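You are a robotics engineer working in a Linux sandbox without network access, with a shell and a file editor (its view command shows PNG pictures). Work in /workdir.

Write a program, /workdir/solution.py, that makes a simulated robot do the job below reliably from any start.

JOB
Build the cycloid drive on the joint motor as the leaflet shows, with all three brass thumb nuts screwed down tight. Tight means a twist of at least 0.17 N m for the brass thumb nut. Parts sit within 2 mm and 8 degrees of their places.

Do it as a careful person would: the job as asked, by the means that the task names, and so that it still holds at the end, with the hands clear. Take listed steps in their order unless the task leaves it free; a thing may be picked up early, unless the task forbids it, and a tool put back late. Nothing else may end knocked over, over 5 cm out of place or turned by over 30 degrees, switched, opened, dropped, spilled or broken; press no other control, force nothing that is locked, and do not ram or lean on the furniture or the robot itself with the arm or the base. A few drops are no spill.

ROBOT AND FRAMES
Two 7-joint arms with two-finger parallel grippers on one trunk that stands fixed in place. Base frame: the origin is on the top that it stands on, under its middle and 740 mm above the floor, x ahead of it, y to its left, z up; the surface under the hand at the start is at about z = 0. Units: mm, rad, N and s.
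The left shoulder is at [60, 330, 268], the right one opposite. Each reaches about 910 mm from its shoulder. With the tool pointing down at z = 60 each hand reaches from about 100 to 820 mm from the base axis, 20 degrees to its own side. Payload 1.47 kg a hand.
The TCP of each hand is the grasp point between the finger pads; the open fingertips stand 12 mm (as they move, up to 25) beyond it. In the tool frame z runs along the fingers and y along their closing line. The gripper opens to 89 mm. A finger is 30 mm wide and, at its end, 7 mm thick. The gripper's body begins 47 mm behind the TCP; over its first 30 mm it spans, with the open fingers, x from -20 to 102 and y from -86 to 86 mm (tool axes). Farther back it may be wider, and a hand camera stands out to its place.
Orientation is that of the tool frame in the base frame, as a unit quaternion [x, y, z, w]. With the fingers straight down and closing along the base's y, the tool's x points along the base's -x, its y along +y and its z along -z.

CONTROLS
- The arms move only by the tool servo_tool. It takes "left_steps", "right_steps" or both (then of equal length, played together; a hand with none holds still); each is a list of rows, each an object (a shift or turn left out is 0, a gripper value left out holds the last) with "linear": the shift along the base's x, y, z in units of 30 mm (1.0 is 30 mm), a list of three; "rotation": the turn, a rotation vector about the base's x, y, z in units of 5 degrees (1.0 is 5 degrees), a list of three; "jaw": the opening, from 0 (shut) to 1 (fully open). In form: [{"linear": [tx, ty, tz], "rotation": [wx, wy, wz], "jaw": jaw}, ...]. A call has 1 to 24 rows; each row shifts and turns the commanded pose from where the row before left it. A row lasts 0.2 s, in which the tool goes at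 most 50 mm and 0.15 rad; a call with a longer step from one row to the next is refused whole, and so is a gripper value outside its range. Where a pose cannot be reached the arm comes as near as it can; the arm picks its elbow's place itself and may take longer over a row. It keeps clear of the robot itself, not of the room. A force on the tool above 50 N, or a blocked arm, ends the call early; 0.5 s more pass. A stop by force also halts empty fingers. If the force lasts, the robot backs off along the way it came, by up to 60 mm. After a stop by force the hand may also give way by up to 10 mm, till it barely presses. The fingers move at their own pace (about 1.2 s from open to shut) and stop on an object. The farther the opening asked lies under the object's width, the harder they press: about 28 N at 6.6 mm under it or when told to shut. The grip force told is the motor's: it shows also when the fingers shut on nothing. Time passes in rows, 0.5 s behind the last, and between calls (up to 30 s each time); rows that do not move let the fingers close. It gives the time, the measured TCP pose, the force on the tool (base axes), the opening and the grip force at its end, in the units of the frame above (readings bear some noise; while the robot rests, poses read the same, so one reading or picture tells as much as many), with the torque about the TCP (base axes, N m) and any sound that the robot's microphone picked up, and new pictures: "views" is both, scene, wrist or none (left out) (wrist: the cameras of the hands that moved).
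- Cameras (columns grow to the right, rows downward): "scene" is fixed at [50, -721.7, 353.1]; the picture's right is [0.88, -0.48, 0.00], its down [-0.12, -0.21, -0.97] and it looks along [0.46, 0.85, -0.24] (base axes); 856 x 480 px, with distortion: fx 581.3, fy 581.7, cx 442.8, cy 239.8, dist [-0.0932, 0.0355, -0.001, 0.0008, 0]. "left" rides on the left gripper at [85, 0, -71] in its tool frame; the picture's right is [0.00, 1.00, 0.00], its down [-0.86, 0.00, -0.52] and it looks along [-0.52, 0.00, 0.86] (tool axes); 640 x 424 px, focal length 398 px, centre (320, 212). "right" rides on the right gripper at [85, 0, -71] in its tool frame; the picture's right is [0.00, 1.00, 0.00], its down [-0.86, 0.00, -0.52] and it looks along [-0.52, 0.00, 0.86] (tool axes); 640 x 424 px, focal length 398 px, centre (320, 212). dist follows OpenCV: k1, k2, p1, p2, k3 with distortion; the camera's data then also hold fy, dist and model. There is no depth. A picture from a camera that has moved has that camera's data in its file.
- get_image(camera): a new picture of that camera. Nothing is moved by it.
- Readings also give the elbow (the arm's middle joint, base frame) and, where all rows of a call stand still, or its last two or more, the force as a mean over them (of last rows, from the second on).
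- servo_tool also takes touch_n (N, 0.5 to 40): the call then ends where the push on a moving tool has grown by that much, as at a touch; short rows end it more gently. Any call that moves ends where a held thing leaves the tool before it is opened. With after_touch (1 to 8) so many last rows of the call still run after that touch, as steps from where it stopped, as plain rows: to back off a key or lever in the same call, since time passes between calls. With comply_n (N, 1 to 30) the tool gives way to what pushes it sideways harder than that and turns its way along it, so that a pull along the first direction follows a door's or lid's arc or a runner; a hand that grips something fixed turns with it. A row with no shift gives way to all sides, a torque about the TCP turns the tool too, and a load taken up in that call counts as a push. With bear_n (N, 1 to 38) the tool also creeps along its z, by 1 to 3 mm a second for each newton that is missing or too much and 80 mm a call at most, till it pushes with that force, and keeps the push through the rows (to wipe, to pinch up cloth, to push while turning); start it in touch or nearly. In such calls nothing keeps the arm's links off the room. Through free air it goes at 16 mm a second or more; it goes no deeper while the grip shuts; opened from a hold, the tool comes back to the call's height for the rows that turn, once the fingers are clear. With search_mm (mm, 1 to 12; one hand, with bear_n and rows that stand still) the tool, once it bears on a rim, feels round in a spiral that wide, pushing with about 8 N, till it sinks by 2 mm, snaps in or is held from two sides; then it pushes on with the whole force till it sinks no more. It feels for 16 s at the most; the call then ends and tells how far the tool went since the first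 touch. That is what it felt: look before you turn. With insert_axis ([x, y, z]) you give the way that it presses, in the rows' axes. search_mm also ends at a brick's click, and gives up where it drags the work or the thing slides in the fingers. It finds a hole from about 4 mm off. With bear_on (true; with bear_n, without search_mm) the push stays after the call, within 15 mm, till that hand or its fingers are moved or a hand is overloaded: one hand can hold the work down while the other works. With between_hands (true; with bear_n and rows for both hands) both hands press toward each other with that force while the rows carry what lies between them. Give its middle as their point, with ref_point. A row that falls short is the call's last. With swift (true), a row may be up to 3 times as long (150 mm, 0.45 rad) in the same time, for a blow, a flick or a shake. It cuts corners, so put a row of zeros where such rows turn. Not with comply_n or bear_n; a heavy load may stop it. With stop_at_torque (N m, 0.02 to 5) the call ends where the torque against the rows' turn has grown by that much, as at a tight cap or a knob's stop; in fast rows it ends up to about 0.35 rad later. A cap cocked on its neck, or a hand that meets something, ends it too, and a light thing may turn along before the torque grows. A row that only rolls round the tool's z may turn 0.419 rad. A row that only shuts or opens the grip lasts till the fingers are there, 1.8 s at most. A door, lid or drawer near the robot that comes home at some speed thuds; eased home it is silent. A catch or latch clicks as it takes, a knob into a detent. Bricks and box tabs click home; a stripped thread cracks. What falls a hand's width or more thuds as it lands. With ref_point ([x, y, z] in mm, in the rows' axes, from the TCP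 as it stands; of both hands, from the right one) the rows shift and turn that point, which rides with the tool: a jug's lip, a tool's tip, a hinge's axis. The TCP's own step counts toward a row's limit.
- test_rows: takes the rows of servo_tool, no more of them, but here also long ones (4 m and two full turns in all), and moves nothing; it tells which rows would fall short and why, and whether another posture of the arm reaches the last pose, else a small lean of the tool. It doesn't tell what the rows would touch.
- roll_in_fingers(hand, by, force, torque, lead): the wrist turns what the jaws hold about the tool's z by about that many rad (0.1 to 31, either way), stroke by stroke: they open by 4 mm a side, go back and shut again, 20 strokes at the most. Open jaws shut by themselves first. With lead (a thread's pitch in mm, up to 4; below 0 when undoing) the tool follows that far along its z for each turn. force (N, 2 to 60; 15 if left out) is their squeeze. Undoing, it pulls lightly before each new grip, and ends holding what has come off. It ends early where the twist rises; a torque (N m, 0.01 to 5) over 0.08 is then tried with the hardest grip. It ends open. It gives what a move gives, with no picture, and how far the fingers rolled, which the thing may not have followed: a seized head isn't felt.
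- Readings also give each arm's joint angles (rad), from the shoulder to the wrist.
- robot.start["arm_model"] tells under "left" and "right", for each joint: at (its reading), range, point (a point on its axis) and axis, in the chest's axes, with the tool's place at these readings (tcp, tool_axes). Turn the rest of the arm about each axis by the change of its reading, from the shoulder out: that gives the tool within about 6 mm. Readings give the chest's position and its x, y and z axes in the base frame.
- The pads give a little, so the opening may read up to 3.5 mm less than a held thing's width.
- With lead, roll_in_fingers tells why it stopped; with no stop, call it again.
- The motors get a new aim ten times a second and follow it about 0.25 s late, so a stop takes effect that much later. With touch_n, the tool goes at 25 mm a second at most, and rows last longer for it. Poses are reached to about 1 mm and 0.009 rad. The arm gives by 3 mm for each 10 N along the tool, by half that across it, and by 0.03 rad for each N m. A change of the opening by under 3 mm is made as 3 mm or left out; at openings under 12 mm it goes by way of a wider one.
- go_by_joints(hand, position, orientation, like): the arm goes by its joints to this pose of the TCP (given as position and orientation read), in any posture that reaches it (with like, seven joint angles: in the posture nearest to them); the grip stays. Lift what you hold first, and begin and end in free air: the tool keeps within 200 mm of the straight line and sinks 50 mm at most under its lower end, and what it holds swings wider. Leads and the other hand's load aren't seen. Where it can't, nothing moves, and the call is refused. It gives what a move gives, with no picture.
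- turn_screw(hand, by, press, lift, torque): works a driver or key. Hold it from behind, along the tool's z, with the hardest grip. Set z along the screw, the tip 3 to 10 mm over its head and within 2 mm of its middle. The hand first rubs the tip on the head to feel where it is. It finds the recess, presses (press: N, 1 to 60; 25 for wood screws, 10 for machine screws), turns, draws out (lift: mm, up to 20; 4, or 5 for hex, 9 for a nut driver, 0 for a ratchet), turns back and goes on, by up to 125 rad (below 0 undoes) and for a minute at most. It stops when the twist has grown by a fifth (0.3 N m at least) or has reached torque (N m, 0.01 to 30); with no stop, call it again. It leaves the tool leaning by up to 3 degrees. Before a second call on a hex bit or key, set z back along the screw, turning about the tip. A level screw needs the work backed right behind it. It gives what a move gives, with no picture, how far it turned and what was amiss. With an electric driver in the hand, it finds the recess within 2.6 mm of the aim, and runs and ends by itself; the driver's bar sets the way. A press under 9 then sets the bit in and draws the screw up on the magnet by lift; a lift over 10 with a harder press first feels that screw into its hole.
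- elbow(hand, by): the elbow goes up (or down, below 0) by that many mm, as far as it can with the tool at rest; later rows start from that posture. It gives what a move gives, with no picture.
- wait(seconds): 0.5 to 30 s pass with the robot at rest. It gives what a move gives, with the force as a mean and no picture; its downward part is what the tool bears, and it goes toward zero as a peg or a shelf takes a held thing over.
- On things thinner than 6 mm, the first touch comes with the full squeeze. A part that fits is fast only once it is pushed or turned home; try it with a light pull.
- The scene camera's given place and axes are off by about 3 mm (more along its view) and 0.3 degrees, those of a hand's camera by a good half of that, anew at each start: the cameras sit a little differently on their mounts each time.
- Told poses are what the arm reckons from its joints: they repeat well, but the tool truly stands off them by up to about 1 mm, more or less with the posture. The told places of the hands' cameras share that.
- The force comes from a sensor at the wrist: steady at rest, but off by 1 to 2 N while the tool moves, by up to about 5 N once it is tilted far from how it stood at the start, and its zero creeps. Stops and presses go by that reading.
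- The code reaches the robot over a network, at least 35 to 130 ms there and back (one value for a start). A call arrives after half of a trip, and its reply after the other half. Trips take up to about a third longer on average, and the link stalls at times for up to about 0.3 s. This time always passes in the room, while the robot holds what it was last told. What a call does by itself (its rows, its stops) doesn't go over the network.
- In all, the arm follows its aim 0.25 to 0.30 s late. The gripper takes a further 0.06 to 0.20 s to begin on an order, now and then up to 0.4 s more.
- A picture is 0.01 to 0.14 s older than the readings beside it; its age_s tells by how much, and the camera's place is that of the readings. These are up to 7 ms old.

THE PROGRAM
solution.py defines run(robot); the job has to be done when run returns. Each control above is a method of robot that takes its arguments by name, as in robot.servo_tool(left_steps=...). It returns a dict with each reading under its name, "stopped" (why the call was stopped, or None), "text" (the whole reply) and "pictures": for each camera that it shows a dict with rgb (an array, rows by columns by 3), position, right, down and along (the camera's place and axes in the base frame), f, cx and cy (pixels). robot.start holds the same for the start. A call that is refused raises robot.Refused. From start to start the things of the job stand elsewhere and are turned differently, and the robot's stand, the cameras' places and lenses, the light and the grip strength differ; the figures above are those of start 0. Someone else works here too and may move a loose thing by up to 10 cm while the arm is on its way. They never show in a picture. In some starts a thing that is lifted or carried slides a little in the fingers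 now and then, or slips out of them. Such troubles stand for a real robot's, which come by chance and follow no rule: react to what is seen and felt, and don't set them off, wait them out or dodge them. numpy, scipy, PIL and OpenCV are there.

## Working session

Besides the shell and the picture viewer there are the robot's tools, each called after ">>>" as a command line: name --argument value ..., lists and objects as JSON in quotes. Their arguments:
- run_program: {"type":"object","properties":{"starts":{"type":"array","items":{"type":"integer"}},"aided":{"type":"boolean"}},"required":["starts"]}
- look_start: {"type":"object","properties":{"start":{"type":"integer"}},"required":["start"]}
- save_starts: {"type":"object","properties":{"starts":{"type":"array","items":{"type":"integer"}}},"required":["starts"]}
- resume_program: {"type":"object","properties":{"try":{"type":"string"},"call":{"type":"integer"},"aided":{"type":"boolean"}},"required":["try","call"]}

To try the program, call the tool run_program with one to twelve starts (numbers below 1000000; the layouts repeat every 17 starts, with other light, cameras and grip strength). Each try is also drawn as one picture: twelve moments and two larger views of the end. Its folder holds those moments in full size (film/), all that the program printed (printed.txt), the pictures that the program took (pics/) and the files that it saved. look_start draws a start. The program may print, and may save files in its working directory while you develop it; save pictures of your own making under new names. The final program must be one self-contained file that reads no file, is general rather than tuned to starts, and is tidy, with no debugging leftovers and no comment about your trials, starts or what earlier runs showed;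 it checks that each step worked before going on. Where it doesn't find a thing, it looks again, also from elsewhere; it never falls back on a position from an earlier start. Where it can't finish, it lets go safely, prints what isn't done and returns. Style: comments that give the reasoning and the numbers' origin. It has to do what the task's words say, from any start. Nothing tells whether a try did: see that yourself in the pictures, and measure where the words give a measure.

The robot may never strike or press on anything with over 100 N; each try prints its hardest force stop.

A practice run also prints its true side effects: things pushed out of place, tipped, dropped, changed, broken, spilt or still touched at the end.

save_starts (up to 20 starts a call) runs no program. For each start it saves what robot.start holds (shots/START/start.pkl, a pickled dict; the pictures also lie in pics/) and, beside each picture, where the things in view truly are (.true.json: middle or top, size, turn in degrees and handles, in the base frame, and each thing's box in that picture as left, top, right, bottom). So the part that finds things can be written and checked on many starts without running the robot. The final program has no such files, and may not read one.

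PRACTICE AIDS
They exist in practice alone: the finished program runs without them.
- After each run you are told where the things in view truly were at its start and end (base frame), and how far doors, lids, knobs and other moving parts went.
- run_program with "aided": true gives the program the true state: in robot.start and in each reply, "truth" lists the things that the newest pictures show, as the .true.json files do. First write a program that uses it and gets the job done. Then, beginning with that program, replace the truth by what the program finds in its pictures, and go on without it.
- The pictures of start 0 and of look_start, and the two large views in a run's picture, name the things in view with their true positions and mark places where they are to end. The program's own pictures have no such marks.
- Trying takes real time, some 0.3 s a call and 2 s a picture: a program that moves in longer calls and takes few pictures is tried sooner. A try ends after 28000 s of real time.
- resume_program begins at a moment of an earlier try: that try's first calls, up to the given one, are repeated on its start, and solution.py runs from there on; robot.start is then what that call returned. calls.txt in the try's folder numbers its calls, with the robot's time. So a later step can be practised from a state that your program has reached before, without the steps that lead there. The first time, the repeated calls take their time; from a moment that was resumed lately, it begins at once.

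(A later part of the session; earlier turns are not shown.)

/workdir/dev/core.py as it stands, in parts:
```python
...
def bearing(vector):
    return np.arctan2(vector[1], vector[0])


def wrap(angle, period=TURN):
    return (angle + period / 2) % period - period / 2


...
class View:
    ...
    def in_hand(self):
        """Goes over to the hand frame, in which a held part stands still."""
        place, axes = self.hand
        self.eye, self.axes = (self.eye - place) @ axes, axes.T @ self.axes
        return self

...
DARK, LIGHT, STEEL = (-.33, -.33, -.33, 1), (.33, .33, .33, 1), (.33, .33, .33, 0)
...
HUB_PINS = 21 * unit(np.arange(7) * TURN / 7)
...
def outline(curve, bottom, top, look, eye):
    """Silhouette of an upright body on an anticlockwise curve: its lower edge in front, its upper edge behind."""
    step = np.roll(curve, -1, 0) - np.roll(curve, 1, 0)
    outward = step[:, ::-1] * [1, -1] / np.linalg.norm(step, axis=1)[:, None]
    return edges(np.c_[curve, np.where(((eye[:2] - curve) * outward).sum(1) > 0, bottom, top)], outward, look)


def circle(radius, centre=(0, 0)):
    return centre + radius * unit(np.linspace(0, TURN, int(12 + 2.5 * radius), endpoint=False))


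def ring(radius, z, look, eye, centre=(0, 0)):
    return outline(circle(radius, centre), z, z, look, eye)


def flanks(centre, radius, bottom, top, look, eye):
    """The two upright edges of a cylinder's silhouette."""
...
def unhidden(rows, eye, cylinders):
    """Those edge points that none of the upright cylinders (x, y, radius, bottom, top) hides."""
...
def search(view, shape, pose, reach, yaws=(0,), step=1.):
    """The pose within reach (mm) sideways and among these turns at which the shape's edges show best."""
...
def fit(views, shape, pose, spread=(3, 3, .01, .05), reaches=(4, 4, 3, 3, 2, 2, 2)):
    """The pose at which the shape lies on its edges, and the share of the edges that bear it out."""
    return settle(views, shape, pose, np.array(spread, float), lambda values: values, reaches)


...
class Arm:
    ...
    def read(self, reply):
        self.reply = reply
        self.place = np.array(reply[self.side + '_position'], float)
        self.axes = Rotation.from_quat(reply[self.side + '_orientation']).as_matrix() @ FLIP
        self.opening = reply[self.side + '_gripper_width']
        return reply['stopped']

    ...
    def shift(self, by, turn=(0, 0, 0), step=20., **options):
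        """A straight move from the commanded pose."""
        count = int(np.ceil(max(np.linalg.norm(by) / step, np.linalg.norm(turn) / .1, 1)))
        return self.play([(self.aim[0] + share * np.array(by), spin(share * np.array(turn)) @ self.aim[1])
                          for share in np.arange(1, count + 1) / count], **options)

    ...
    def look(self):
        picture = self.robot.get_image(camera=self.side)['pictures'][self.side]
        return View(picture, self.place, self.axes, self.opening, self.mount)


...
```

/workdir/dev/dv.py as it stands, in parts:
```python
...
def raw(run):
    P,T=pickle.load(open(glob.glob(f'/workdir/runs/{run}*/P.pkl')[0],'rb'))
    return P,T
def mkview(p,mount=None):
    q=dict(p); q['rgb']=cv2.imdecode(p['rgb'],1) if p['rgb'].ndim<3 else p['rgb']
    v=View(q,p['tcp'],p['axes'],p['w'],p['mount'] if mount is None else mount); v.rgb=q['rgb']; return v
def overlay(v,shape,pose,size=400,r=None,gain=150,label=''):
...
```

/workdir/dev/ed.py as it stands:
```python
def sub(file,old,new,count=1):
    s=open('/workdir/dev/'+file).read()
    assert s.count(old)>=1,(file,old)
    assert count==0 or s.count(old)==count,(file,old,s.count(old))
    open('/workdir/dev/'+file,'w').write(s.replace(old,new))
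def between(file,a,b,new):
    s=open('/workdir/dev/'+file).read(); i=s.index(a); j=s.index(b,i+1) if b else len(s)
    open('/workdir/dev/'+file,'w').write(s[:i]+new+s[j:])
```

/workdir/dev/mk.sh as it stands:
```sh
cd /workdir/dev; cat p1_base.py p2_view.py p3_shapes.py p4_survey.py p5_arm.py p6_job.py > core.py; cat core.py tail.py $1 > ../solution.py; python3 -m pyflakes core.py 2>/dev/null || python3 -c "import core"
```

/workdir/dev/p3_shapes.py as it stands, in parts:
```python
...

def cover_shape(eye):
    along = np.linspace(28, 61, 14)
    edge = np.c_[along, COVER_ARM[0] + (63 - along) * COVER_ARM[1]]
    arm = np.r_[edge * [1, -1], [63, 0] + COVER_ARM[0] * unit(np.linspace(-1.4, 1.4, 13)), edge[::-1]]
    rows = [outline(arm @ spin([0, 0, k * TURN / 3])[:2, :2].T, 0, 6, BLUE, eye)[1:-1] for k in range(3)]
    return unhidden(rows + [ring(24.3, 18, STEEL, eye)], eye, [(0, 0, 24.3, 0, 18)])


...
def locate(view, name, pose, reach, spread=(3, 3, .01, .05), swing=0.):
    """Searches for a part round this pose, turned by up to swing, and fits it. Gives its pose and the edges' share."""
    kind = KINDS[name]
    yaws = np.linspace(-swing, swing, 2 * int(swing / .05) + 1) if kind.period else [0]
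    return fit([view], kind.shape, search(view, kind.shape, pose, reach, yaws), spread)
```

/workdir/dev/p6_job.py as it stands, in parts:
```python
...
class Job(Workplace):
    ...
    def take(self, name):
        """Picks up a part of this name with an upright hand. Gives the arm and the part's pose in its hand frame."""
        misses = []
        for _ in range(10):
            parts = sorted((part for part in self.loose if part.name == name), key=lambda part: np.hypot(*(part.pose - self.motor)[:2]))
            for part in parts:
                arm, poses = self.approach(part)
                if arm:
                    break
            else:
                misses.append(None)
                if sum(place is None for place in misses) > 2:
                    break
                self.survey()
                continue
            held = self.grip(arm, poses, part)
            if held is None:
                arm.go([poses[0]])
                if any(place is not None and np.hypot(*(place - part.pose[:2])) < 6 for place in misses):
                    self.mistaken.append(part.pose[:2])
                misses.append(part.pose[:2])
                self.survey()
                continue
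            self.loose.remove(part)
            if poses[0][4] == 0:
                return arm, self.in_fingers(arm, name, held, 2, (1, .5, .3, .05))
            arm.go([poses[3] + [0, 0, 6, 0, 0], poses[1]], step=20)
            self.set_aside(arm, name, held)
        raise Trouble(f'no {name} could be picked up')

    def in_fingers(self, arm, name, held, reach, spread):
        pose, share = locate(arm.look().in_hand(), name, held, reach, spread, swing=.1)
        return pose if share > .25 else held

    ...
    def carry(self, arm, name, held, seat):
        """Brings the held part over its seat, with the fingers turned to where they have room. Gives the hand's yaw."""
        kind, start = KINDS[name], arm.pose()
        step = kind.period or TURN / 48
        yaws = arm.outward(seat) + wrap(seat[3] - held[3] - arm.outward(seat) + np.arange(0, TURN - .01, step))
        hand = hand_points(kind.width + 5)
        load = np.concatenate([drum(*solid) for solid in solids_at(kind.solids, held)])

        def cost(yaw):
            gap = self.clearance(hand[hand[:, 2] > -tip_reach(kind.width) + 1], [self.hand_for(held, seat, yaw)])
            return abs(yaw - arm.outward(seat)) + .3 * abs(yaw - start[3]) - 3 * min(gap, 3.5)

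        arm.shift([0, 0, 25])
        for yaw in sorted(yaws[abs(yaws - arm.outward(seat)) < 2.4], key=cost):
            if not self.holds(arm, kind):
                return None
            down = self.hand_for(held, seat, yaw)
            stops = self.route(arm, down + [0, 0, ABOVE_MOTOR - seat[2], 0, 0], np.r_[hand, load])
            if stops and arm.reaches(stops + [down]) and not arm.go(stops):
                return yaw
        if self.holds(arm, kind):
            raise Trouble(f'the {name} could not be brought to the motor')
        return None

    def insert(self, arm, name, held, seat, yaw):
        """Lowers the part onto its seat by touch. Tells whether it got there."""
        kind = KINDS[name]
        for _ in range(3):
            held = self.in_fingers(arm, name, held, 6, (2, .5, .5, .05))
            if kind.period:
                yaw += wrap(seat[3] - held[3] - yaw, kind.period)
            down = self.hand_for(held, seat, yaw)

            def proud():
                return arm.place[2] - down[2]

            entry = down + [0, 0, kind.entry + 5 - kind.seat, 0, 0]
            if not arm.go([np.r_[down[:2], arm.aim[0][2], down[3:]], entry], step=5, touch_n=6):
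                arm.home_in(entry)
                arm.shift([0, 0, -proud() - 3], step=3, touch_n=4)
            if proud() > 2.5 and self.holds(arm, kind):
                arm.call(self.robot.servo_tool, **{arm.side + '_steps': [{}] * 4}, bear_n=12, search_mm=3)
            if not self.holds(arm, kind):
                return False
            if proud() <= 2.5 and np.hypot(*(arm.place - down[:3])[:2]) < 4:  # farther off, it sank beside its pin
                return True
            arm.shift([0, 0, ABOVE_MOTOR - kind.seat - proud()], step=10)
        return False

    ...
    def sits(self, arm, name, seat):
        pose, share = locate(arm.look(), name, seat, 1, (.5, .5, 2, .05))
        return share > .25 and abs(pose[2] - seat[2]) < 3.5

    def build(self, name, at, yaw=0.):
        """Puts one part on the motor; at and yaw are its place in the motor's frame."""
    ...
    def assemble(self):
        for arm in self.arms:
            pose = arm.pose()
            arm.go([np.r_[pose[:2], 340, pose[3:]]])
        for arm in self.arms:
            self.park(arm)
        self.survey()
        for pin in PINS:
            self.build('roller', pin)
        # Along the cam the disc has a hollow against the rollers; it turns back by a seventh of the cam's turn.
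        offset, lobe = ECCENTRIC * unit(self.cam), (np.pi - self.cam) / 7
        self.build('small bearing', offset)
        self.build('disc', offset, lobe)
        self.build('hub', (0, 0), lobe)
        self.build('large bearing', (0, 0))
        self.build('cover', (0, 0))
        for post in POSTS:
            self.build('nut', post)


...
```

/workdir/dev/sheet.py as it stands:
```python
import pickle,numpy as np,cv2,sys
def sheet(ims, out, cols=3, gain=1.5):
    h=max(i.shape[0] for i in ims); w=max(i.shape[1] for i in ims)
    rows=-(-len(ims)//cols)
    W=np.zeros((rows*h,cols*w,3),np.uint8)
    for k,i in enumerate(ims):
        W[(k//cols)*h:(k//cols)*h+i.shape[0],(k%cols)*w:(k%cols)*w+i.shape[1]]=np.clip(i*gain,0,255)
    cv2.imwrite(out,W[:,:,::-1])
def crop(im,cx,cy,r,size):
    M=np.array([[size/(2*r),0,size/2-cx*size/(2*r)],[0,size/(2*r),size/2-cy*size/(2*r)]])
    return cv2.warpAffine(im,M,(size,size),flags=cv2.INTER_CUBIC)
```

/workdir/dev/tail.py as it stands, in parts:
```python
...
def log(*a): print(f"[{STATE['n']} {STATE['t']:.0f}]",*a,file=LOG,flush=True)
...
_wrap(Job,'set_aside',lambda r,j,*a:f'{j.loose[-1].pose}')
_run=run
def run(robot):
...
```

View /workdir/pics/s.png

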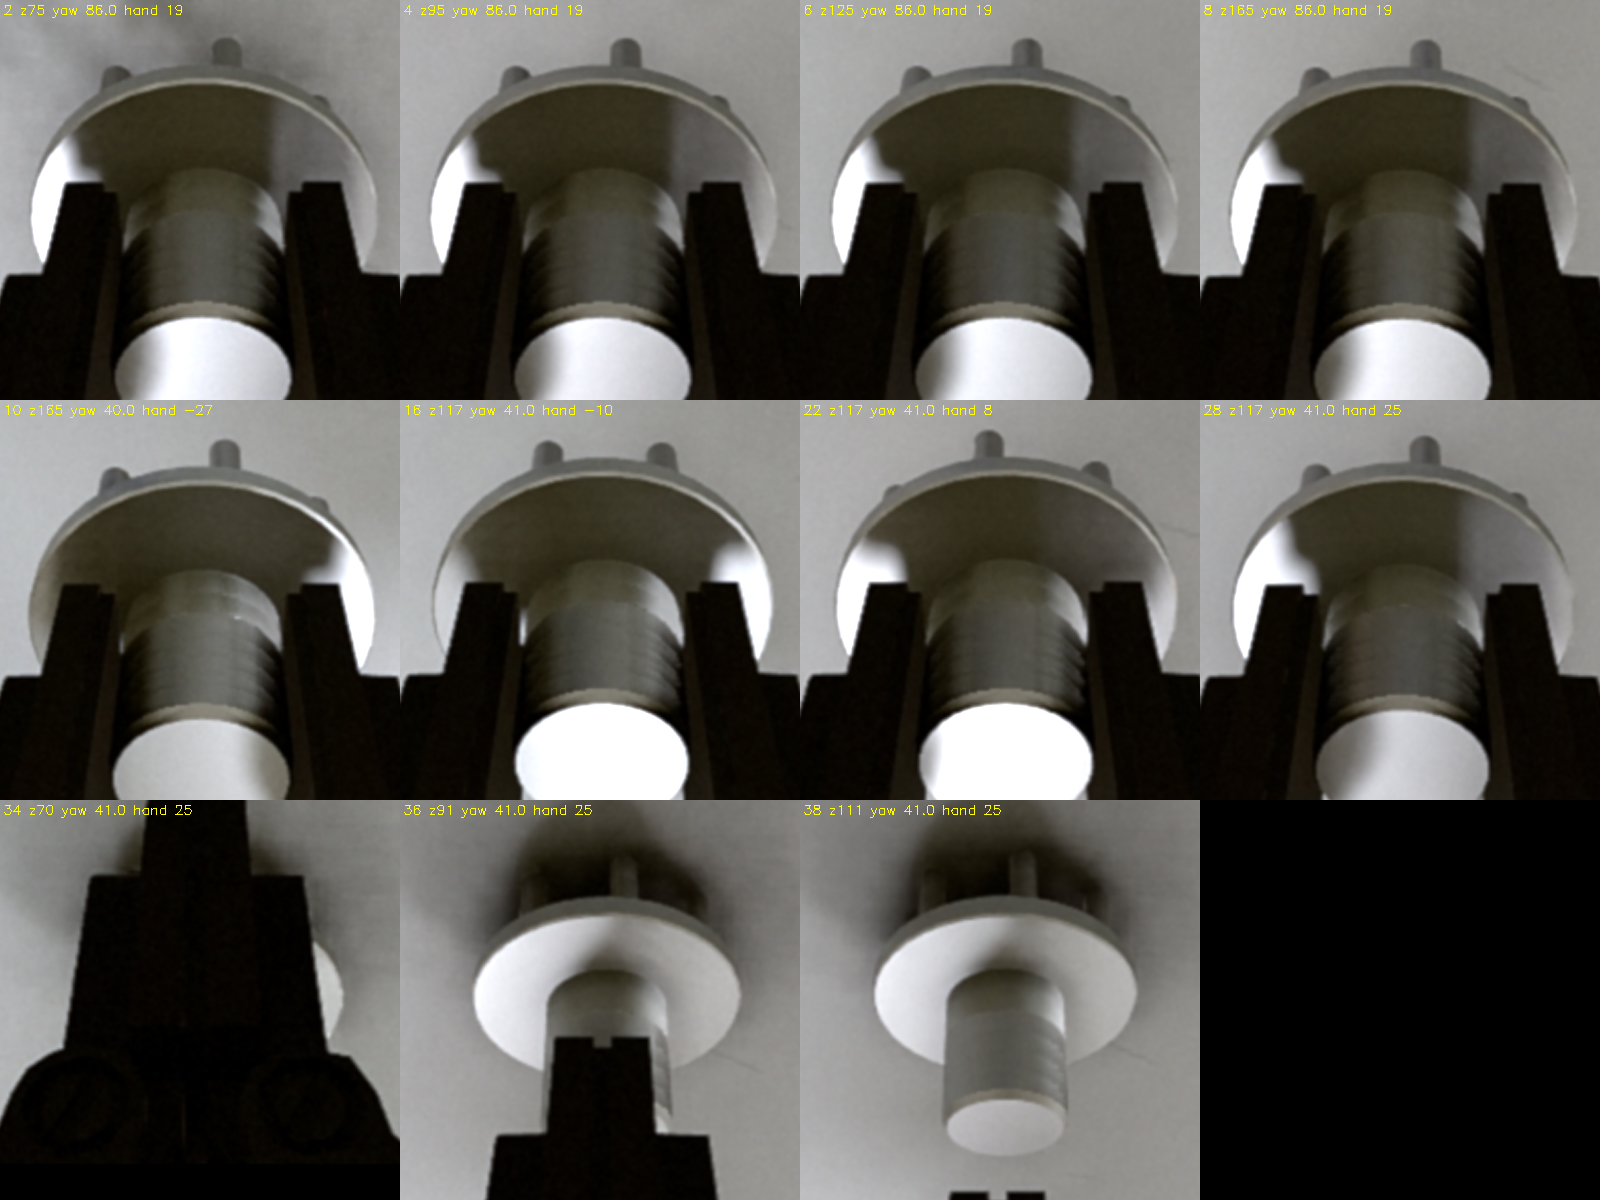

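```bash
cd /workdir/dev; cat > t1.py <<'E'
exec(open('/workdir/dev/dv.py').read())
def hub_shape(eye):
    rows = [ring(26.3, 21, STEEL, eye), ring(11, 50, STEEL, eye), flanks((0, 0), 12, 24, 47, STEEL, eye), outline(circle(27),16.2,20.5,STEEL,eye)]
    for pin in HUB_PINS:
        tip = outline(circle(2.5, pin), .3, 16, DARK, eye)
        rows += [flanks(pin, 2.5, 1, 15, DARK, eye), tip[tip[:, 2] < 1]]
    return unhidden(rows, eye, [(0, 0, 26.8, 16, 20.9), (0, 0, 11.8, 21, 49.5)])
P,T=raw('014'); ims=[]
for n,p in list(P.items())[:8]:
    v=mkview(p).in_hand(); t=[t for t in p['truth'] if 'hub' in t['name']][0]
    p0=np.array([-.3,0,-55.5,0])
    p1=search(v,hub_shape,p0,2,np.linspace(-.45,.45,19)); p2,sh=fit([v],hub_shape,p1,(1,.5,.5,.05))
    hy=np.degrees(bearing(p['axes'][:,1]))-90
    print(n,p1,p2,sh, wrap(np.degrees(p2[3])+hy-t['yaw'],360/7))
    ims.append(overlay(v,hub_shape,p2,450,label=f'{n} {sh:.2f}'))
sheet(ims,'/workdir/pics/s.png',4,1)
E
python3 t1.py
```

```text
2 [ -1.3   -1.   -55.5   -0.15] [ -1.37  -0.62 -55.15  -0.17] 0.7777777777777778 -25.144599361383186
4 [ -1.3   -1.   -55.5   -0.15] [ -1.53  -0.54 -55.21  -0.17] 0.7908496732026143 -25.169604512723907
6 [ -1.3   -1.   -55.5   -0.15] [ -1.42  -0.72 -55.07  -0.17] 0.7894736842105263 -25.19502586655925
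8 [ -2.3   -1.   -55.5   -0.15] [ -1.78  -0.54 -55.15  -0.17] 0.8366013071895425 -25.191097961865665
10 [ -2.3   0.  -55.5  -0.2] [ -1.67  -0.36 -55.11  -0.18] 0.743421052631579 -25.55890885002269
16 [ -0.3   0.  -55.5   0.4] [ -0.32  -0.42 -56.29   0.43] 0.8243243243243243 25.218638268682604
22 [ -0.3   -1.   -55.5    0.15] [ -0.21  -0.96 -56.19   0.13] 0.8506493506493507 25.604082606706086
28 [ -1.3   0.  -55.5  -0.2] [ -1.2   -0.35 -56.11  -0.17] 0.7828947368421053 25.301496704291786
```

View /workdir/pics/s.png

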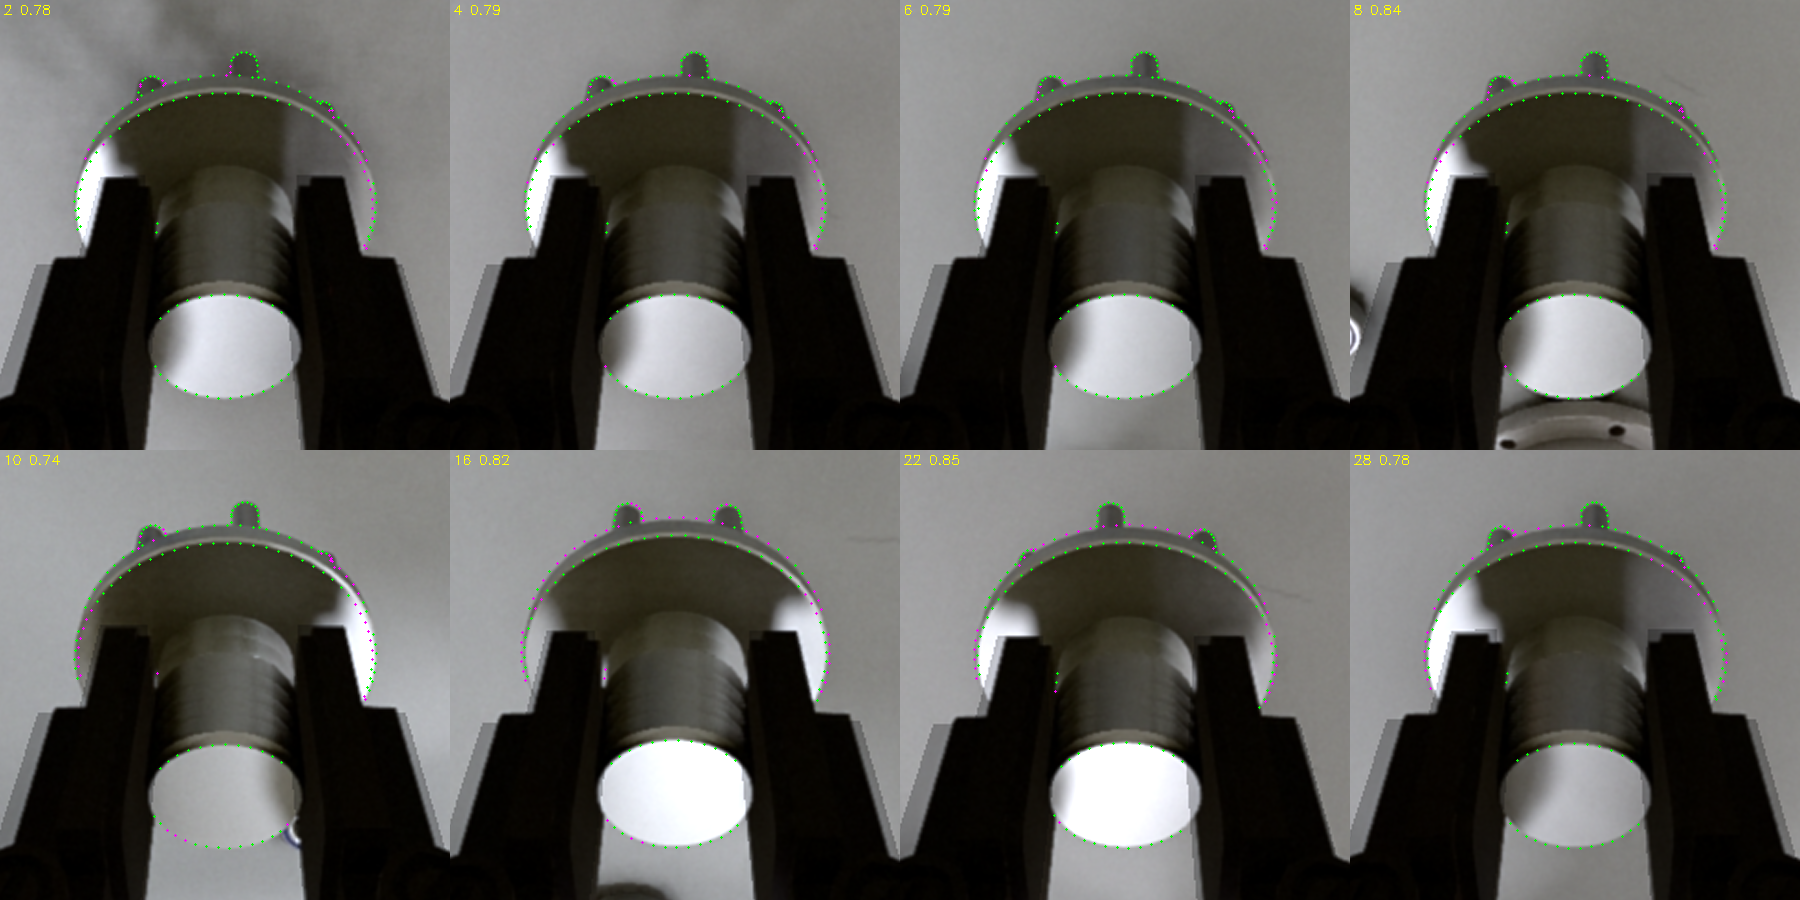

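```bash
cd /workdir/dev; cat > e.py <<'E'
from ed import *
between('p3_shapes.py','def hub_shape','def cover_shape','''def hub_shape(eye):
    rows = [outline(circle(27), 16.2, 20.5, STEEL, eye), ring(26.3, 21, STEEL, eye),
            ring(11, 50, STEEL, eye), flanks((0, 0), 12, 24, 47, STEEL, eye)]
    for pin in HUB_PINS:
        tip = outline(circle(2.5, pin), .3, 16, DARK, eye)
        rows += [flanks(pin, 2.5, 1, 15, DARK, eye), tip[tip[:, 2] < 1]]
    return unhidden(rows, eye, [(0, 0, 26.8, 16, 20.9), (0, 0, 11.8, 21, 49.5)])


''')
sub('p6_job.py','''                return arm, self.in_fingers(arm, name, held, 2, (1, .5, .3, .05))
''','''                arm.shift([0, 0, 50])
                return arm, self.in_fingers(arm, name, held, 3, (1, .5, .3, .05), part.kind.period / 2 if name == 'hub' else .1)
''')
sub('p6_job.py','''    def in_fingers(self, arm, name, held, reach, spread):
        pose, share = locate(arm.look().in_hand(), name, held, reach, spread, swing=.1)''','''    def in_fingers(self, arm, name, held, reach, spread, swing=0.):
        pose, share = locate(arm.look().in_hand(), name, held, reach, spread, swing)''')
sub('p6_job.py','''        arm.shift([0, 0, 25])
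''','')
sub('p6_job.py',"held, 6, (2, .5, .5, .05))","held, 6, (2, .5, .5, .004))")
sub('p6_job.py','''        return share > .25 and abs(pose[2] - seat[2]) < 3.5''','''        seat[3] = pose[3]
        return share > .25 and abs(pose[2] - seat[2]) < 3.5''')
sub('p6_job.py',"self.build('hub', (0, 0), lobe)","self.build('hub', (0, 0), self.built[-1].pose[3] - self.motor[3])")
sub('tail.py','_run=run','''_sits=Job.sits
def _s(j,a,n,s):
    if not _sits(j,a,n,s): log('NOT SITTING',n)
    return True
Job.sits=_s
_run=run''')
E
python3 e.py; sh mk.sh
```

```text
(no output)
```

>>> run_program --starts '[0,2,3,4,5,6]' --aided true

```text
start 0: the program ran to its end; ended at 405 s after 336 calls; force stops 0; side effects: cy roller2 is still touched; picture: runs/015_start0/film.png
truly, at the start (base frame, mm): bronze roller middle [397.0, 255.0, 7.0], turned -110.0 degrees; bronze roller middle [221.0, 187.0, 7.0], turned 35.0 degrees; bronze roller middle [553.0, 264.0, 7.0], turned 132.0 degrees; bronze roller middle [360.0, 454.0, 7.0], turned 80.0 degrees; bronze roller middle [363.0, 354.0, 7.0], turned -90.0 degrees; bronze roller middle [425.0, 188.0, 7.0], turned -5.0 degrees; small bearing middle [266.0, -175.0, 7.0], turned 74.0 degrees; large bearing middle [488.0, 16.0, 5.0], turned -72.0 degrees; lobed disc middle [332.0, -166.0, 9.0], turned -86.0 degrees; output hub middle [174.0, -219.0, 25.0], turned 143.0 degrees; three-armed cover middle [471.0, -170.0, 9.0], turned -89.0 degrees; brass thumb nut middle [198.0, -113.0, 7.0], turned 128.0 degrees; brass thumb nut middle [421.0, 373.0, 7.0], turned -65.0 degrees; brass thumb nut middle [262.0, 131.0, 7.0], turned -130.0 degrees; cycloid drive leaflet middle [657.0, -69.0, 133.0], turned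 -88.0 degrees
truly, at the end (base frame, mm): bronze roller middle [335.0, 70.0, 53.0], turned -145.0 degrees; bronze roller middle [363.0, 58.0, 53.0], turned 34.0 degrees; bronze roller middle [102.0, 257.0, 8.0], turned 118.0 degrees; bronze roller middle [568.0, 261.0, 7.0], turned 76.0 degrees; bronze roller middle [397.0, 100.0, 13.0], turned 170.0 degrees; bronze roller middle [360.0, 454.0, 7.0], turned 80.0 degrees; bronze roller middle [306.0, 58.0, 53.0], turned -164.0 degrees; bronze roller middle [375.0, 30.0, 53.0], turned 11.0 degrees; small bearing middle [266.0, -175.0, 7.0], turned 74.0 degrees; large bearing middle [488.0, 16.0, 5.0], turned -72.0 degrees; lobed disc middle [332.0, -166.0, 9.0], turned -86.0 degrees; output hub middle [174.0, -219.0, 25.0], turned 143.0 degrees; three-armed cover middle [471.0, -170.0, 9.0], turned -89.0 degrees; brass thumb nut middle [198.0, -113.0, 7.0], turned 128.0 degrees; brass thumb nut middle [421.0, 373.0, 7.0], turned -65.0 degrees; brass thumb nut middle [262.0, 131.0, 7.0], turned -130.0 degrees
Not finished: there is no free place to put the roller down. Still to be put on: {'roller': 4, 'small bearing': 1, 'disc': 1, 'hub': 1, 'large bearing': 1, 'cover': 1, 'nut': 3}

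start 2: the program ran to its end; ended at 1043 s after 402 calls; force stops 0; side effects: none; picture: runs/015_start2/film.png
truly, at the start (base frame, mm): bronze roller middle [523.0, 314.0, 7.0], turned -16.0 degrees; bronze roller middle [448.0, 249.0, 7.0], turned 36.0 degrees; bronze roller middle [379.0, 285.0, 7.0], turned -81.0 degrees; bronze roller middle [397.0, 169.0, 7.0], turned 62.0 degrees; bronze roller middle [288.0, 376.0, 7.0], turned 168.0 degrees; bronze roller middle [224.0, 348.0, 7.0], turned -162.0 degrees; bronze roller middle [414.0, 384.0, 7.0], turned 131.0 degrees; bronze roller middle [487.0, 314.0, 7.0], turned 155.0 degrees; small bearing middle [142.0, -224.0, 7.0], turned 144.0 degrees; large bearing middle [297.0, -312.0, 5.0], turned 156.0 degrees; lobed disc middle [480.0, 131.0, 9.0], turned 68.0 degrees; output hub middle [174.0, -156.0, 25.0], turned 163.0 degrees; three-armed cover middle [435.0, -174.0, 9.0], turned -19.0 degrees; brass thumb nut middle [456.0, 47.0, 7.0], turned -59.0 degrees; brass thumb nut middle [220.0, 114.0, 7.0], turned 155.0 degrees; brass thumb nut middle [347.0, 469.0, 7.0], turned -142.0 degrees
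truly, at the end (base frame, mm): bronze roller middle [363.0, 59.0, 53.0], turned 7.0 degrees; bronze roller middle [375.0, 30.0, 53.0], turned 79.0 degrees; bronze roller middle [335.0, -10.0, 53.0], turned 111.0 degrees; bronze roller middle [295.0, 30.0, 53.0], turned 173.0 degrees; bronze roller middle [364.0, 2.0, 53.0], turned 75.0 degrees; bronze roller middle [306.0, 58.0, 53.0], turned 89.0 degrees; large bearing middle [335.0, 30.0, 74.0], turned -159.0 degrees; lobed disc middle [335.0, 26.0, 55.0], turned 65.0 degrees; output hub middle [335.0, 30.0, 73.0], turned 168.0 degrees; three-armed cover middle [327.0, 43.0, 80.0], turned 30.0 degrees; brass thumb nut middle [398.0, 30.0, 83.0], turned -85.0 degrees; brass thumb nut middle [304.0, 85.0, 83.0], turned 118.0 degrees; brass thumb nut middle [304.0, -25.0, 83.0], turned 115.0 degrees
The drive is built and its three nuts are tight.

start 3: the program ran to its end; ended at 1094 s after 385 calls; force stops 0; side effects: none; picture: runs/015_start3/film.png
truly, at the start (base frame, mm): bronze roller middle [545.0, 184.0, 7.0], turned 163.0 degrees; bronze roller middle [160.0, 367.0, 7.0], turned 73.0 degrees; bronze roller middle [482.0, 256.0, 7.0], turned 147.0 degrees; bronze roller middle [436.0, 323.0, 7.0], turned -34.0 degrees; bronze roller middle [434.0, 76.0, 7.0], turned -107.0 degrees; bronze roller middle [332.0, 140.0, 7.0], turned -89.0 degrees; bronze roller middle [332.0, 278.0, 7.0], turned 176.0 degrees; bronze roller middle [203.0, 150.0, 7.0], turned -6.0 degrees; small bearing middle [462.0, -9.0, 7.0], turned 89.0 degrees; large bearing middle [400.0, -331.0, 5.0], turned -55.0 degrees; lobed disc middle [218.0, -94.0, 9.0], turned 160.0 degrees; output hub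 middle [264.0, -262.0, 25.0], turned 79.0 degrees; three-armed cover middle [478.0, -127.0, 9.0], turned 100.0 degrees; brass thumb nut middle [507.0, -13.0, 7.0], turned 147.0 degrees; brass thumb nut middle [410.0, 199.0, 7.0], turned -161.0 degrees; brass thumb nut middle [174.0, 201.0, 7.0], turned 103.0 degrees
truly, at the end (base frame, mm): bronze roller middle [295.0, 30.0, 53.0], turned -95.0 degrees; bronze roller middle [364.0, 1.0, 53.0], turned 2.0 degrees; bronze roller middle [335.0, -10.0, 53.0], turned -87.0 degrees; bronze roller middle [363.0, 58.0, 53.0], turned -107.0 degrees; bronze roller middle [375.0, 30.0, 53.0], turned -161.0 degrees; bronze roller middle [307.0, 58.0, 53.0], turned 124.0 degrees; bronze roller middle [335.0, 70.0, 53.0], turned -29.0 degrees; large bearing middle [335.0, 30.0, 74.0], turned -3.0 degrees; lobed disc middle [336.0, 27.0, 55.0], turned 167.0 degrees; output hub middle [335.0, 30.0, 73.0], turned 116.0 degrees; three-armed cover middle [327.0, 16.0, 80.0], turned 150.0 degrees; brass thumb nut middle [398.0, 30.0, 83.0], turned 123.0 degrees; brass thumb nut middle [304.0, 84.0, 83.0], turned 159.0 degrees; brass thumb nut middle [303.0, -25.0, 83.0], turned 58.0 degrees
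The drive is built and its three nuts are tight.

start 4: the program ran to its end; ended at 1118 s after 398 calls; force stops 0; side effects: none; picture: runs/015_start4/film.png
truly, at the start (base frame, mm): bronze roller middle [492.0, -87.0, 7.0], turned 83.0 degrees; bronze roller middle [459.0, 245.0, 7.0], turned -134.0 degrees; bronze roller middle [530.0, 175.0, 7.0], turned -61.0 degrees; bronze roller middle [524.0, 136.0, 7.0], turned -28.0 degrees; bronze roller middle [243.0, 232.0, 7.0], turned 103.0 degrees; bronze roller middle [222.0, 302.0, 7.0], turned 145.0 degrees; bronze roller middle [633.0, 230.0, 7.0], turned -46.0 degrees; bronze roller middle [290.0, 250.0, 7.0], turned -132.0 degrees; small bearing middle [522.0, 34.0, 7.0], turned -115.0 degrees; large bearing middle [194.0, -211.0, 5.0], turned -41.0 degrees; lobed disc middle [245.0, 146.0, 9.0], turned 72.0 degrees; output hub middle [238.0, -103.0, 25.0], turned -160.0 degrees; three-armed cover middle [401.0, -148.0, 9.0], turned -87.0 degrees; brass thumb nut middle [371.0, 343.0, 7.0], turned 103.0 degrees; brass thumb nut middle [449.0, 149.0, 7.0], turned 71.0 degrees; brass thumb nut middle [421.0, 260.0, 7.0], turned -174.0 degrees
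truly, at the end (base frame, mm): bronze roller middle [307.0, 2.0, 53.0], turned 160.0 degrees; bronze roller middle [295.0, 30.0, 53.0], turned -42.0 degrees; bronze roller middle [364.0, 58.0, 53.0], turned -44.0 degrees; bronze roller middle [335.0, 70.0, 53.0], turned 85.0 degrees; bronze roller middle [335.0, -10.0, 53.0], turned 137.0 degrees; bronze roller middle [364.0, 1.0, 53.0], turned -146.0 degrees; bronze roller middle [306.0, 58.0, 53.0], turned -111.0 degrees; large bearing middle [335.0, 30.0, 74.0], turned -11.0 degrees; lobed disc middle [335.0, 26.0, 55.0], turned 61.0 degrees; output hub middle [335.0, 30.0, 73.0], turned -146.0 degrees; three-armed cover middle [350.0, 30.0, 80.0], turned -90.0 degrees; brass thumb nut middle [303.0, -25.0, 83.0], turned 14.0 degrees; brass thumb nut middle [398.0, 30.0, 83.0], turned 48.0 degrees; brass thumb nut middle [304.0, 84.0, 83.0], turned 120.0 degrees
The drive is built and its three nuts are tight.

start 5: the program ran to its end; ended at 1282 s after 392 calls; force stops 0; side effects: none; picture: runs/015_start5/film.png
truly, at the start (base frame, mm): bronze roller middle [304.0, 99.0, 7.0], turned -83.0 degrees; bronze roller middle [175.0, 121.0, 7.0], turned -101.0 degrees; bronze roller middle [399.0, 130.0, 7.0], turned -29.0 degrees; bronze roller middle [292.0, 356.0, 7.0], turned -171.0 degrees; bronze roller middle [466.0, -145.0, 7.0], turned 96.0 degrees; bronze roller middle [223.0, -82.0, 7.0], turned -176.0 degrees; bronze roller middle [205.0, 268.0, 7.0], turned 46.0 degrees; bronze roller middle [481.0, 139.0, 7.0], turned 149.0 degrees; small bearing middle [338.0, -343.0, 7.0], turned 41.0 degrees; large bearing middle [510.0, -24.0, 5.0], turned -77.0 degrees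; lobed disc middle [204.0, -177.0, 9.0], turned -154.0 degrees; output hub middle [141.0, -12.0, 25.0], turned 56.0 degrees; three-armed cover middle [458.0, -266.0, 9.0], turned -96.0 degrees; brass thumb nut middle [232.0, 114.0, 7.0], turned 88.0 degrees; brass thumb nut middle [150.0, 233.0, 7.0], turned -90.0 degrees; brass thumb nut middle [212.0, 325.0, 7.0], turned -21.0 degrees
truly, at the end (base frame, mm): bronze roller middle [375.0, -20.0, 53.0], turned -126.0 degrees; bronze roller middle [295.0, -20.0, 53.0], turned -125.0 degrees; bronze roller middle [363.0, -48.0, 53.0], turned 135.0 degrees; bronze roller middle [307.0, 8.0, 53.0], turned 157.0 degrees; bronze roller middle [335.0, -60.0, 53.0], turned 16.0 degrees; lobed disc middle [336.0, -22.0, 55.0], turned -142.0 degrees; output hub middle [335.0, -20.0, 73.0], turned 66.0 degrees; three-armed cover middle [351.0, -20.0, 80.0], turned -90.0 degrees; brass thumb nut middle [398.0, -20.0, 83.0], turned 34.0 degrees; brass thumb nut middle [304.0, 35.0, 83.0], turned -138.0 degrees; brass thumb nut middle [212.0, 325.0, 7.0], turned -21.0 degrees; cycloid drive leaflet middle [657.0, -63.0, 133.0], turned -92.0 degrees
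Not finished: a nut did not get tight. Still to be put on: {'nut': 2}

start 6: the program ran to its end; ended at 1049 s after 440 calls; force stops 0; side effects: pressed on wally- with the arm or base; picture: runs/015_start6/film.png
truly, at the start (base frame, mm): bronze roller middle [286.0, 249.0, 7.0], turned 40.0 degrees; bronze roller middle [412.0, 161.0, 7.0], turned 3.0 degrees; bronze roller middle [439.0, 334.0, 7.0], turned 61.0 degrees; bronze roller middle [214.0, -70.0, 7.0], turned 75.0 degrees; bronze roller middle [451.0, -24.0, 7.0], turned 50.0 degrees; bronze roller middle [357.0, 201.0, 7.0], turned -177.0 degrees; small bearing middle [222.0, 50.0, 7.0], turned -180.0 degrees; large bearing middle [161.0, -21.0, 5.0], turned -76.0 degrees; lobed disc middle [238.0, -178.0, 9.0], turned -148.0 degrees; output hub middle [442.0, -303.0, 25.0], turned -87.0 degrees; three-armed cover middle [417.0, -182.0, 9.0], turned 15.0 degrees; brass thumb nut middle [570.0, 298.0, 7.0], turned -166.0 degrees; brass thumb nut middle [468.0, 226.0, 7.0], turned 23.0 degrees; brass thumb nut middle [462.0, 29.0, 7.0], turned 148.0 degrees; cycloid drive leaflet middle [668.0, 20.0, 133.0], turned -89.0 degrees
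truly, at the end (base frame, mm): 
The drive is built and its three nuts are tight.
```

```bash
cd /workdir/runs; cut -c1-230 015_start0/log.txt | grep -v "   test" | sed -n 1,110p
```

```text
[26 38] sort_out 16/16 co(454,-168) di(330,-167) nu(194,-113) nu(258,132) nu(418,375) ro(389,137) ro(422,189) ro(551,265) ro(359,355) ro(394,256) ro(217,188) ro(356,456) ro(98,258) hu(170,-220) la(486,16) sm(262,-174)
[35 58] calibrate left motor [334.28  30.83] 0.0012 mount [-0.04 -1.16 -1.14  0.74 -0.22 -0.11] cam -90.7 leaflet [564.   -70.     0.     0.03]
[44 78] calibrate right motor [334.44  30.11] 0.0022 mount [-0.14 -1.97 -1.21  1.14  0.72  0.57] cam -94.3 leaflet [564.   -70.     0.     0.03]
[44 78] sort_out 16/16 co(456,-168) di(332,-167) nu(197,-113) nu(260,132) nu(419,375) ro(391,137) ro(423,189) ro(552,265) ro(361,355) ro(396,256) ro(219,188) ro(358,456) ro(100,258) hu(174,-218) la(488,16) sm(264,-174)
[48 93] approach roller [390.69 136.58   0.    -0.61] left [390.69 136.58  27.6    1.57   0.  ] q [-0.213, -0.319, 0.705, 2.409, 0.244, 0.995, 1.899]
[49 93] locate roller from [390.69 136.58   0.    -0.61] d [ 0.59  0.69 -0.    0.  ] share 0.85
[51 95] locate roller from [391.28 137.27  -0.    -0.61] d [-0.35  0.08 -0.    0.  ] share 0.89
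[53 98] grip [ -0.42  -0.   -28.37  -2.17] w 13.9 at [390.7 137.7  28.3]
[55 100] locate roller from [ -0.42  -0.   -28.37  -2.17] d [-0.02  1.52 -0.    0.  ] share 0.63
[57 102]    servo_tool left {} [388.0, 99.2, 134.8] [-0.5, -0.2, -0.2] 0.0 stopped in row 7 (left hand): the held thing left the tool; the commanded pose is now the  []
[77 126] sort_out 15/16 co(456,-168) di(332,-167) nu(196,-113) nu(260,132) nu(419,375) ro(396,256) ro(423,189) ro(552,265) ro(361,356) ro(219,188) ro(358,456) ro(100,258) hu(174,-218) la(488,16) sm(266,-174)
[97 151] sort_out 15/16 co(456,-168) di(332,-167) nu(260,132) nu(197,-113) nu(419,376) ro(396,256) ro(423,189) ro(361,356) ro(552,265) ro(219,188) ro(358,456) ro(100,257) hu(174,-218) la(488,16) sm(264,-176)
[117 180] sort_out 15/16 co(456,-168) di(332,-167) nu(197,-113) nu(260,132) nu(419,376) ro(423,189) ro(396,256) ro(361,356) ro(552,265) ro(219,188) ro(358,456) ro(100,257) hu(174,-218) la(488,16) sm(264,-176)
[119 191] approach roller [423.3  189.08   0.    -0.8 ] left [423.3  189.08  27.6   -0.37   0.  ] q [0.283, -0.215, 0.086, 2.393, 0.021, 0.965, -0.014]
[120 191] locate roller from [423.3  189.08   0.    -0.8 ] d [ 0.94  0.09 -0.    0.  ] share 0.80
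[122 193] locate roller from [424.24 189.17  -0.    -0.8 ] d [ 0.5  -0.35 -0.    0.  ] share 0.89
[125 197] grip [ -0.44  -0.   -27.73  -0.43] w 13.6 at [425.  189.   27.5]
[127 198] locate roller from [ -0.44  -0.   -27.73  -0.43] d [ 0.22  0.95 -0.08  0.  ] share 0.74
[130 201] locate roller from [ -0.22   0.95 -27.81  -0.43] d [-0.24 -0.07 -0.11  0.  ] share 0.70
[132 206]    servo_tool left {'touch_n': 4} [374.9, 29.6, 73.4] [-0.2, -0.2, 0.9] 13.6 stopped in row 8 (left hand): the force on the tool changed by as much as was asked; the c []
[132 206] insert roller True yaw -0.09 proud -0.4 off [ 0.43 -0.26] w 13.6
[135 209] locate roller from [374.28  30.88  46.     0.  ] d [ 0.03 -0.63 -0.54  0.  ] share 0.74
[137 211] approach roller [218.92 188.19   0.    -0.23] left [218.92 188.19  27.6   -0.73   0.  ] q [0.606, -0.983, 0.106, 2.889, 0.099, 1.23, -0.096]
[138 211] locate roller from [218.92 188.19   0.    -0.23] d [ 1.17  0.06 -0.    0.  ] share 0.80
[140 213] locate roller from [220.08 188.26  -0.    -0.23] d [ 0.37 -0.43 -0.    0.  ] share 0.89
[144 218] grip [  0.3  -0.  -28.5   0.5] w 13.6 at [220.1 188.4  28.3]
[146 219] locate roller from [  0.3  -0.  -28.5   0.5] d [ 0.32  0.14 -0.1   0.  ] share 0.78
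[149 222] locate roller from [  0.62   0.14 -28.6    0.5 ] d [-0.52 -0.27 -0.14  0.  ] share 0.61
[151 227]    servo_tool left {'touch_n': 4} [362.5, 59.1, 73.9] [-0.2, -0.3, 0.9] 13.6 stopped in row 9 (left hand): the force on the tool changed by as much as was asked; the c []
[151 227] insert roller True yaw -0.76 proud -0.7 off [ 0.47 -0.47] w 13.6
[154 230] locate roller from [362.53  59.15  46.     0.  ] d [ 0.18  0.15 -0.7   0.  ] share 0.83
[156 232] approach roller [395.64 256.38   0.    -1.04] left [395.64 256.38  27.6   -0.22   0.  ] q [0.253, -0.384, -0.037, 2.543, -0.014, 0.983, 0.012]
[157 232] locate roller from [395.64 256.38   0.    -1.04] d [ 0.96  0.06 -0.    0.  ] share 0.80
[159 234] locate roller from [396.6  256.44  -0.    -1.04] d [ 0.61 -0.33 -0.    0.  ] share 0.89
[162 238] grip [ -0.95   0.   -27.91  -0.82] w 13.9 at [397.8 255.9  27.7]
[164 239] locate roller from [ -0.95   0.   -27.91  -0.82] d [-0.11  0.98 -0.05  0.  ] share 0.76
[167 242] locate roller from [ -1.06   0.98 -27.96  -0.82] d [ 0.05 -0.49 -0.16  0.  ] share 0.79
[169 246]    servo_tool left {'touch_n': 4} [335.0, 70.0, 83.2] [1.0, -0.8, -0.5] 13.9 stopped in row 7 (left hand): the force on the tool changed by as much as was asked; the c []
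[170 254]    servo_tool left {'bear_n': 12, 'search_mm': 3} [335.9, 69.6, 72.9] [-0.4, -0.4, 1.1] 13.6 stopped in row 4 (left hand): it sank and bears again, or is held from two sides; the comm ['the left tool went since the first
[170 254] insert roller True yaw -0.75 proud -1.1 off [1.28 0.26] w 13.6
[173 256] locate roller from [334.23  70.83  46.     0.  ] d [ 0.97 -0.03 -0.46  0.  ] share 0.87
[175 259] approach roller [552.19 265.37   0.    -0.7 ] left [552.19 265.37  27.6   -0.13   0.  ] q [0.18, 0.129, -0.054, 2.007, 0.012, 1.005, -0.012]
[176 259] locate roller from [552.19 265.37   0.    -0.7 ] d [ 0.45  0.42 -0.    0.  ] share 0.83
[178 261] locate roller from [552.65 265.78  -0.    -0.7 ] d [ 1.01 -0.47 -0.    0.  ] share 0.89
[181 264] home_in [ 0.97  0.19 -0.6 ]
[183 267] grip [ -0.74  -0.   -28.03  -0.56] w 13.6 at [554.1 265.6  27.8]
[185 268] locate roller from [ -0.74  -0.   -28.03  -0.56] d [-0.22  1.34 -0.04  0.  ] share 0.75
[187 269]    servo_tool left {} [514.5, 204.3, 134.3] [-0.2, -0.6, 0.1] 0.0 stopped in row 5 (left hand): the held thing left the tool; the commanded pose is now the  []
[207 293] sort_out 12/13 co(456,-168) di(332,-167) nu(197,-113) nu(260,132) nu(419,376) ro(567,262) ro(361,356) ro(358,456) ro(100,258) hu(174,-218) la(488,16) sm(264,-174)
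[227 318] sort_out 12/13 co(456,-168) di(332,-166) nu(260,132) nu(197,-113) nu(419,376) ro(361,356) ro(567,262) ro(358,456) ro(100,258) hu(174,-218) la(488,16) sm(264,-176)
[247 347] sort_out 12/13 co(456,-168) di(332,-167) nu(197,-113) nu(260,132) nu(419,376) ro(361,356) ro(567,262) ro(358,456) ro(100,258) hu(174,-218) la(488,16) sm(264,-174)
[249 358] approach roller [360.85 355.59   0.    -0.78] left [360.85 355.59  27.6    0.08   0.  ] q [0.293, -0.576, -0.353, 2.656, -0.22, 1.051, 0.192]
[250 358] locate roller from [360.85 355.59   0.    -0.78] d [ 1.26 -0.37 -0.    0.  ] share 0.80
[252 360] locate roller from [362.12 355.22  -0.    -0.78] d [ 0.47 -0.12 -0.    0.  ] share 0.89
[257 365] grip [  0.73  -0.   -27.37  -0.86] w 13.9 at [361.7 355.5  27.2]
[259 367] locate roller from [  0.73  -0.   -27.37  -0.86] d [ 0.1   1.34 -0.05  0.  ] share 0.67
[262 370] locate roller from [  0.83   1.34 -27.42  -0.86] d [ 0.24 -2.01 -0.1   0.  ] share 0.71
[264 375]    servo_tool left {'touch_n': 4} [306.2, 59.6, 73.1] [0.3, -1.1, 0.8] 13.9 stopped in row 8 (left hand): the force on the tool changed by as much as was asked; the c []
[264 375] insert roller True yaw -1.23 proud -0.3 off [1.75 0.14] w 13.9
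[267 378] locate roller from [305.96  59.08  46.     0.  ] d [-0.08 -0.11 -1.07  0.  ] share 0.83
[271 389] approach roller [ 99.93 257.68   0.    -0.21] right [106.37 244.54  28.68   2.03   1.  ] q [1.365, 0.066, -0.257, 2.543, 1.812, 0.763, -2.501]
[272 389] locate roller from [ 99.93 257.68   0.    -0.21] d [ 1.96 -1.67 -0.    0.  ] share 0.89
[274 391] locate roller from [101.89 256.01  -0.    -0.21] d [-0.09  0.08 -0.    0.  ] share 0.80
[279 397] grip [-15.51   0.   -27.99  -2.23] w 13.9 at [109.1 242.7  28.1]
[336 405] cpu 56.884302338
```

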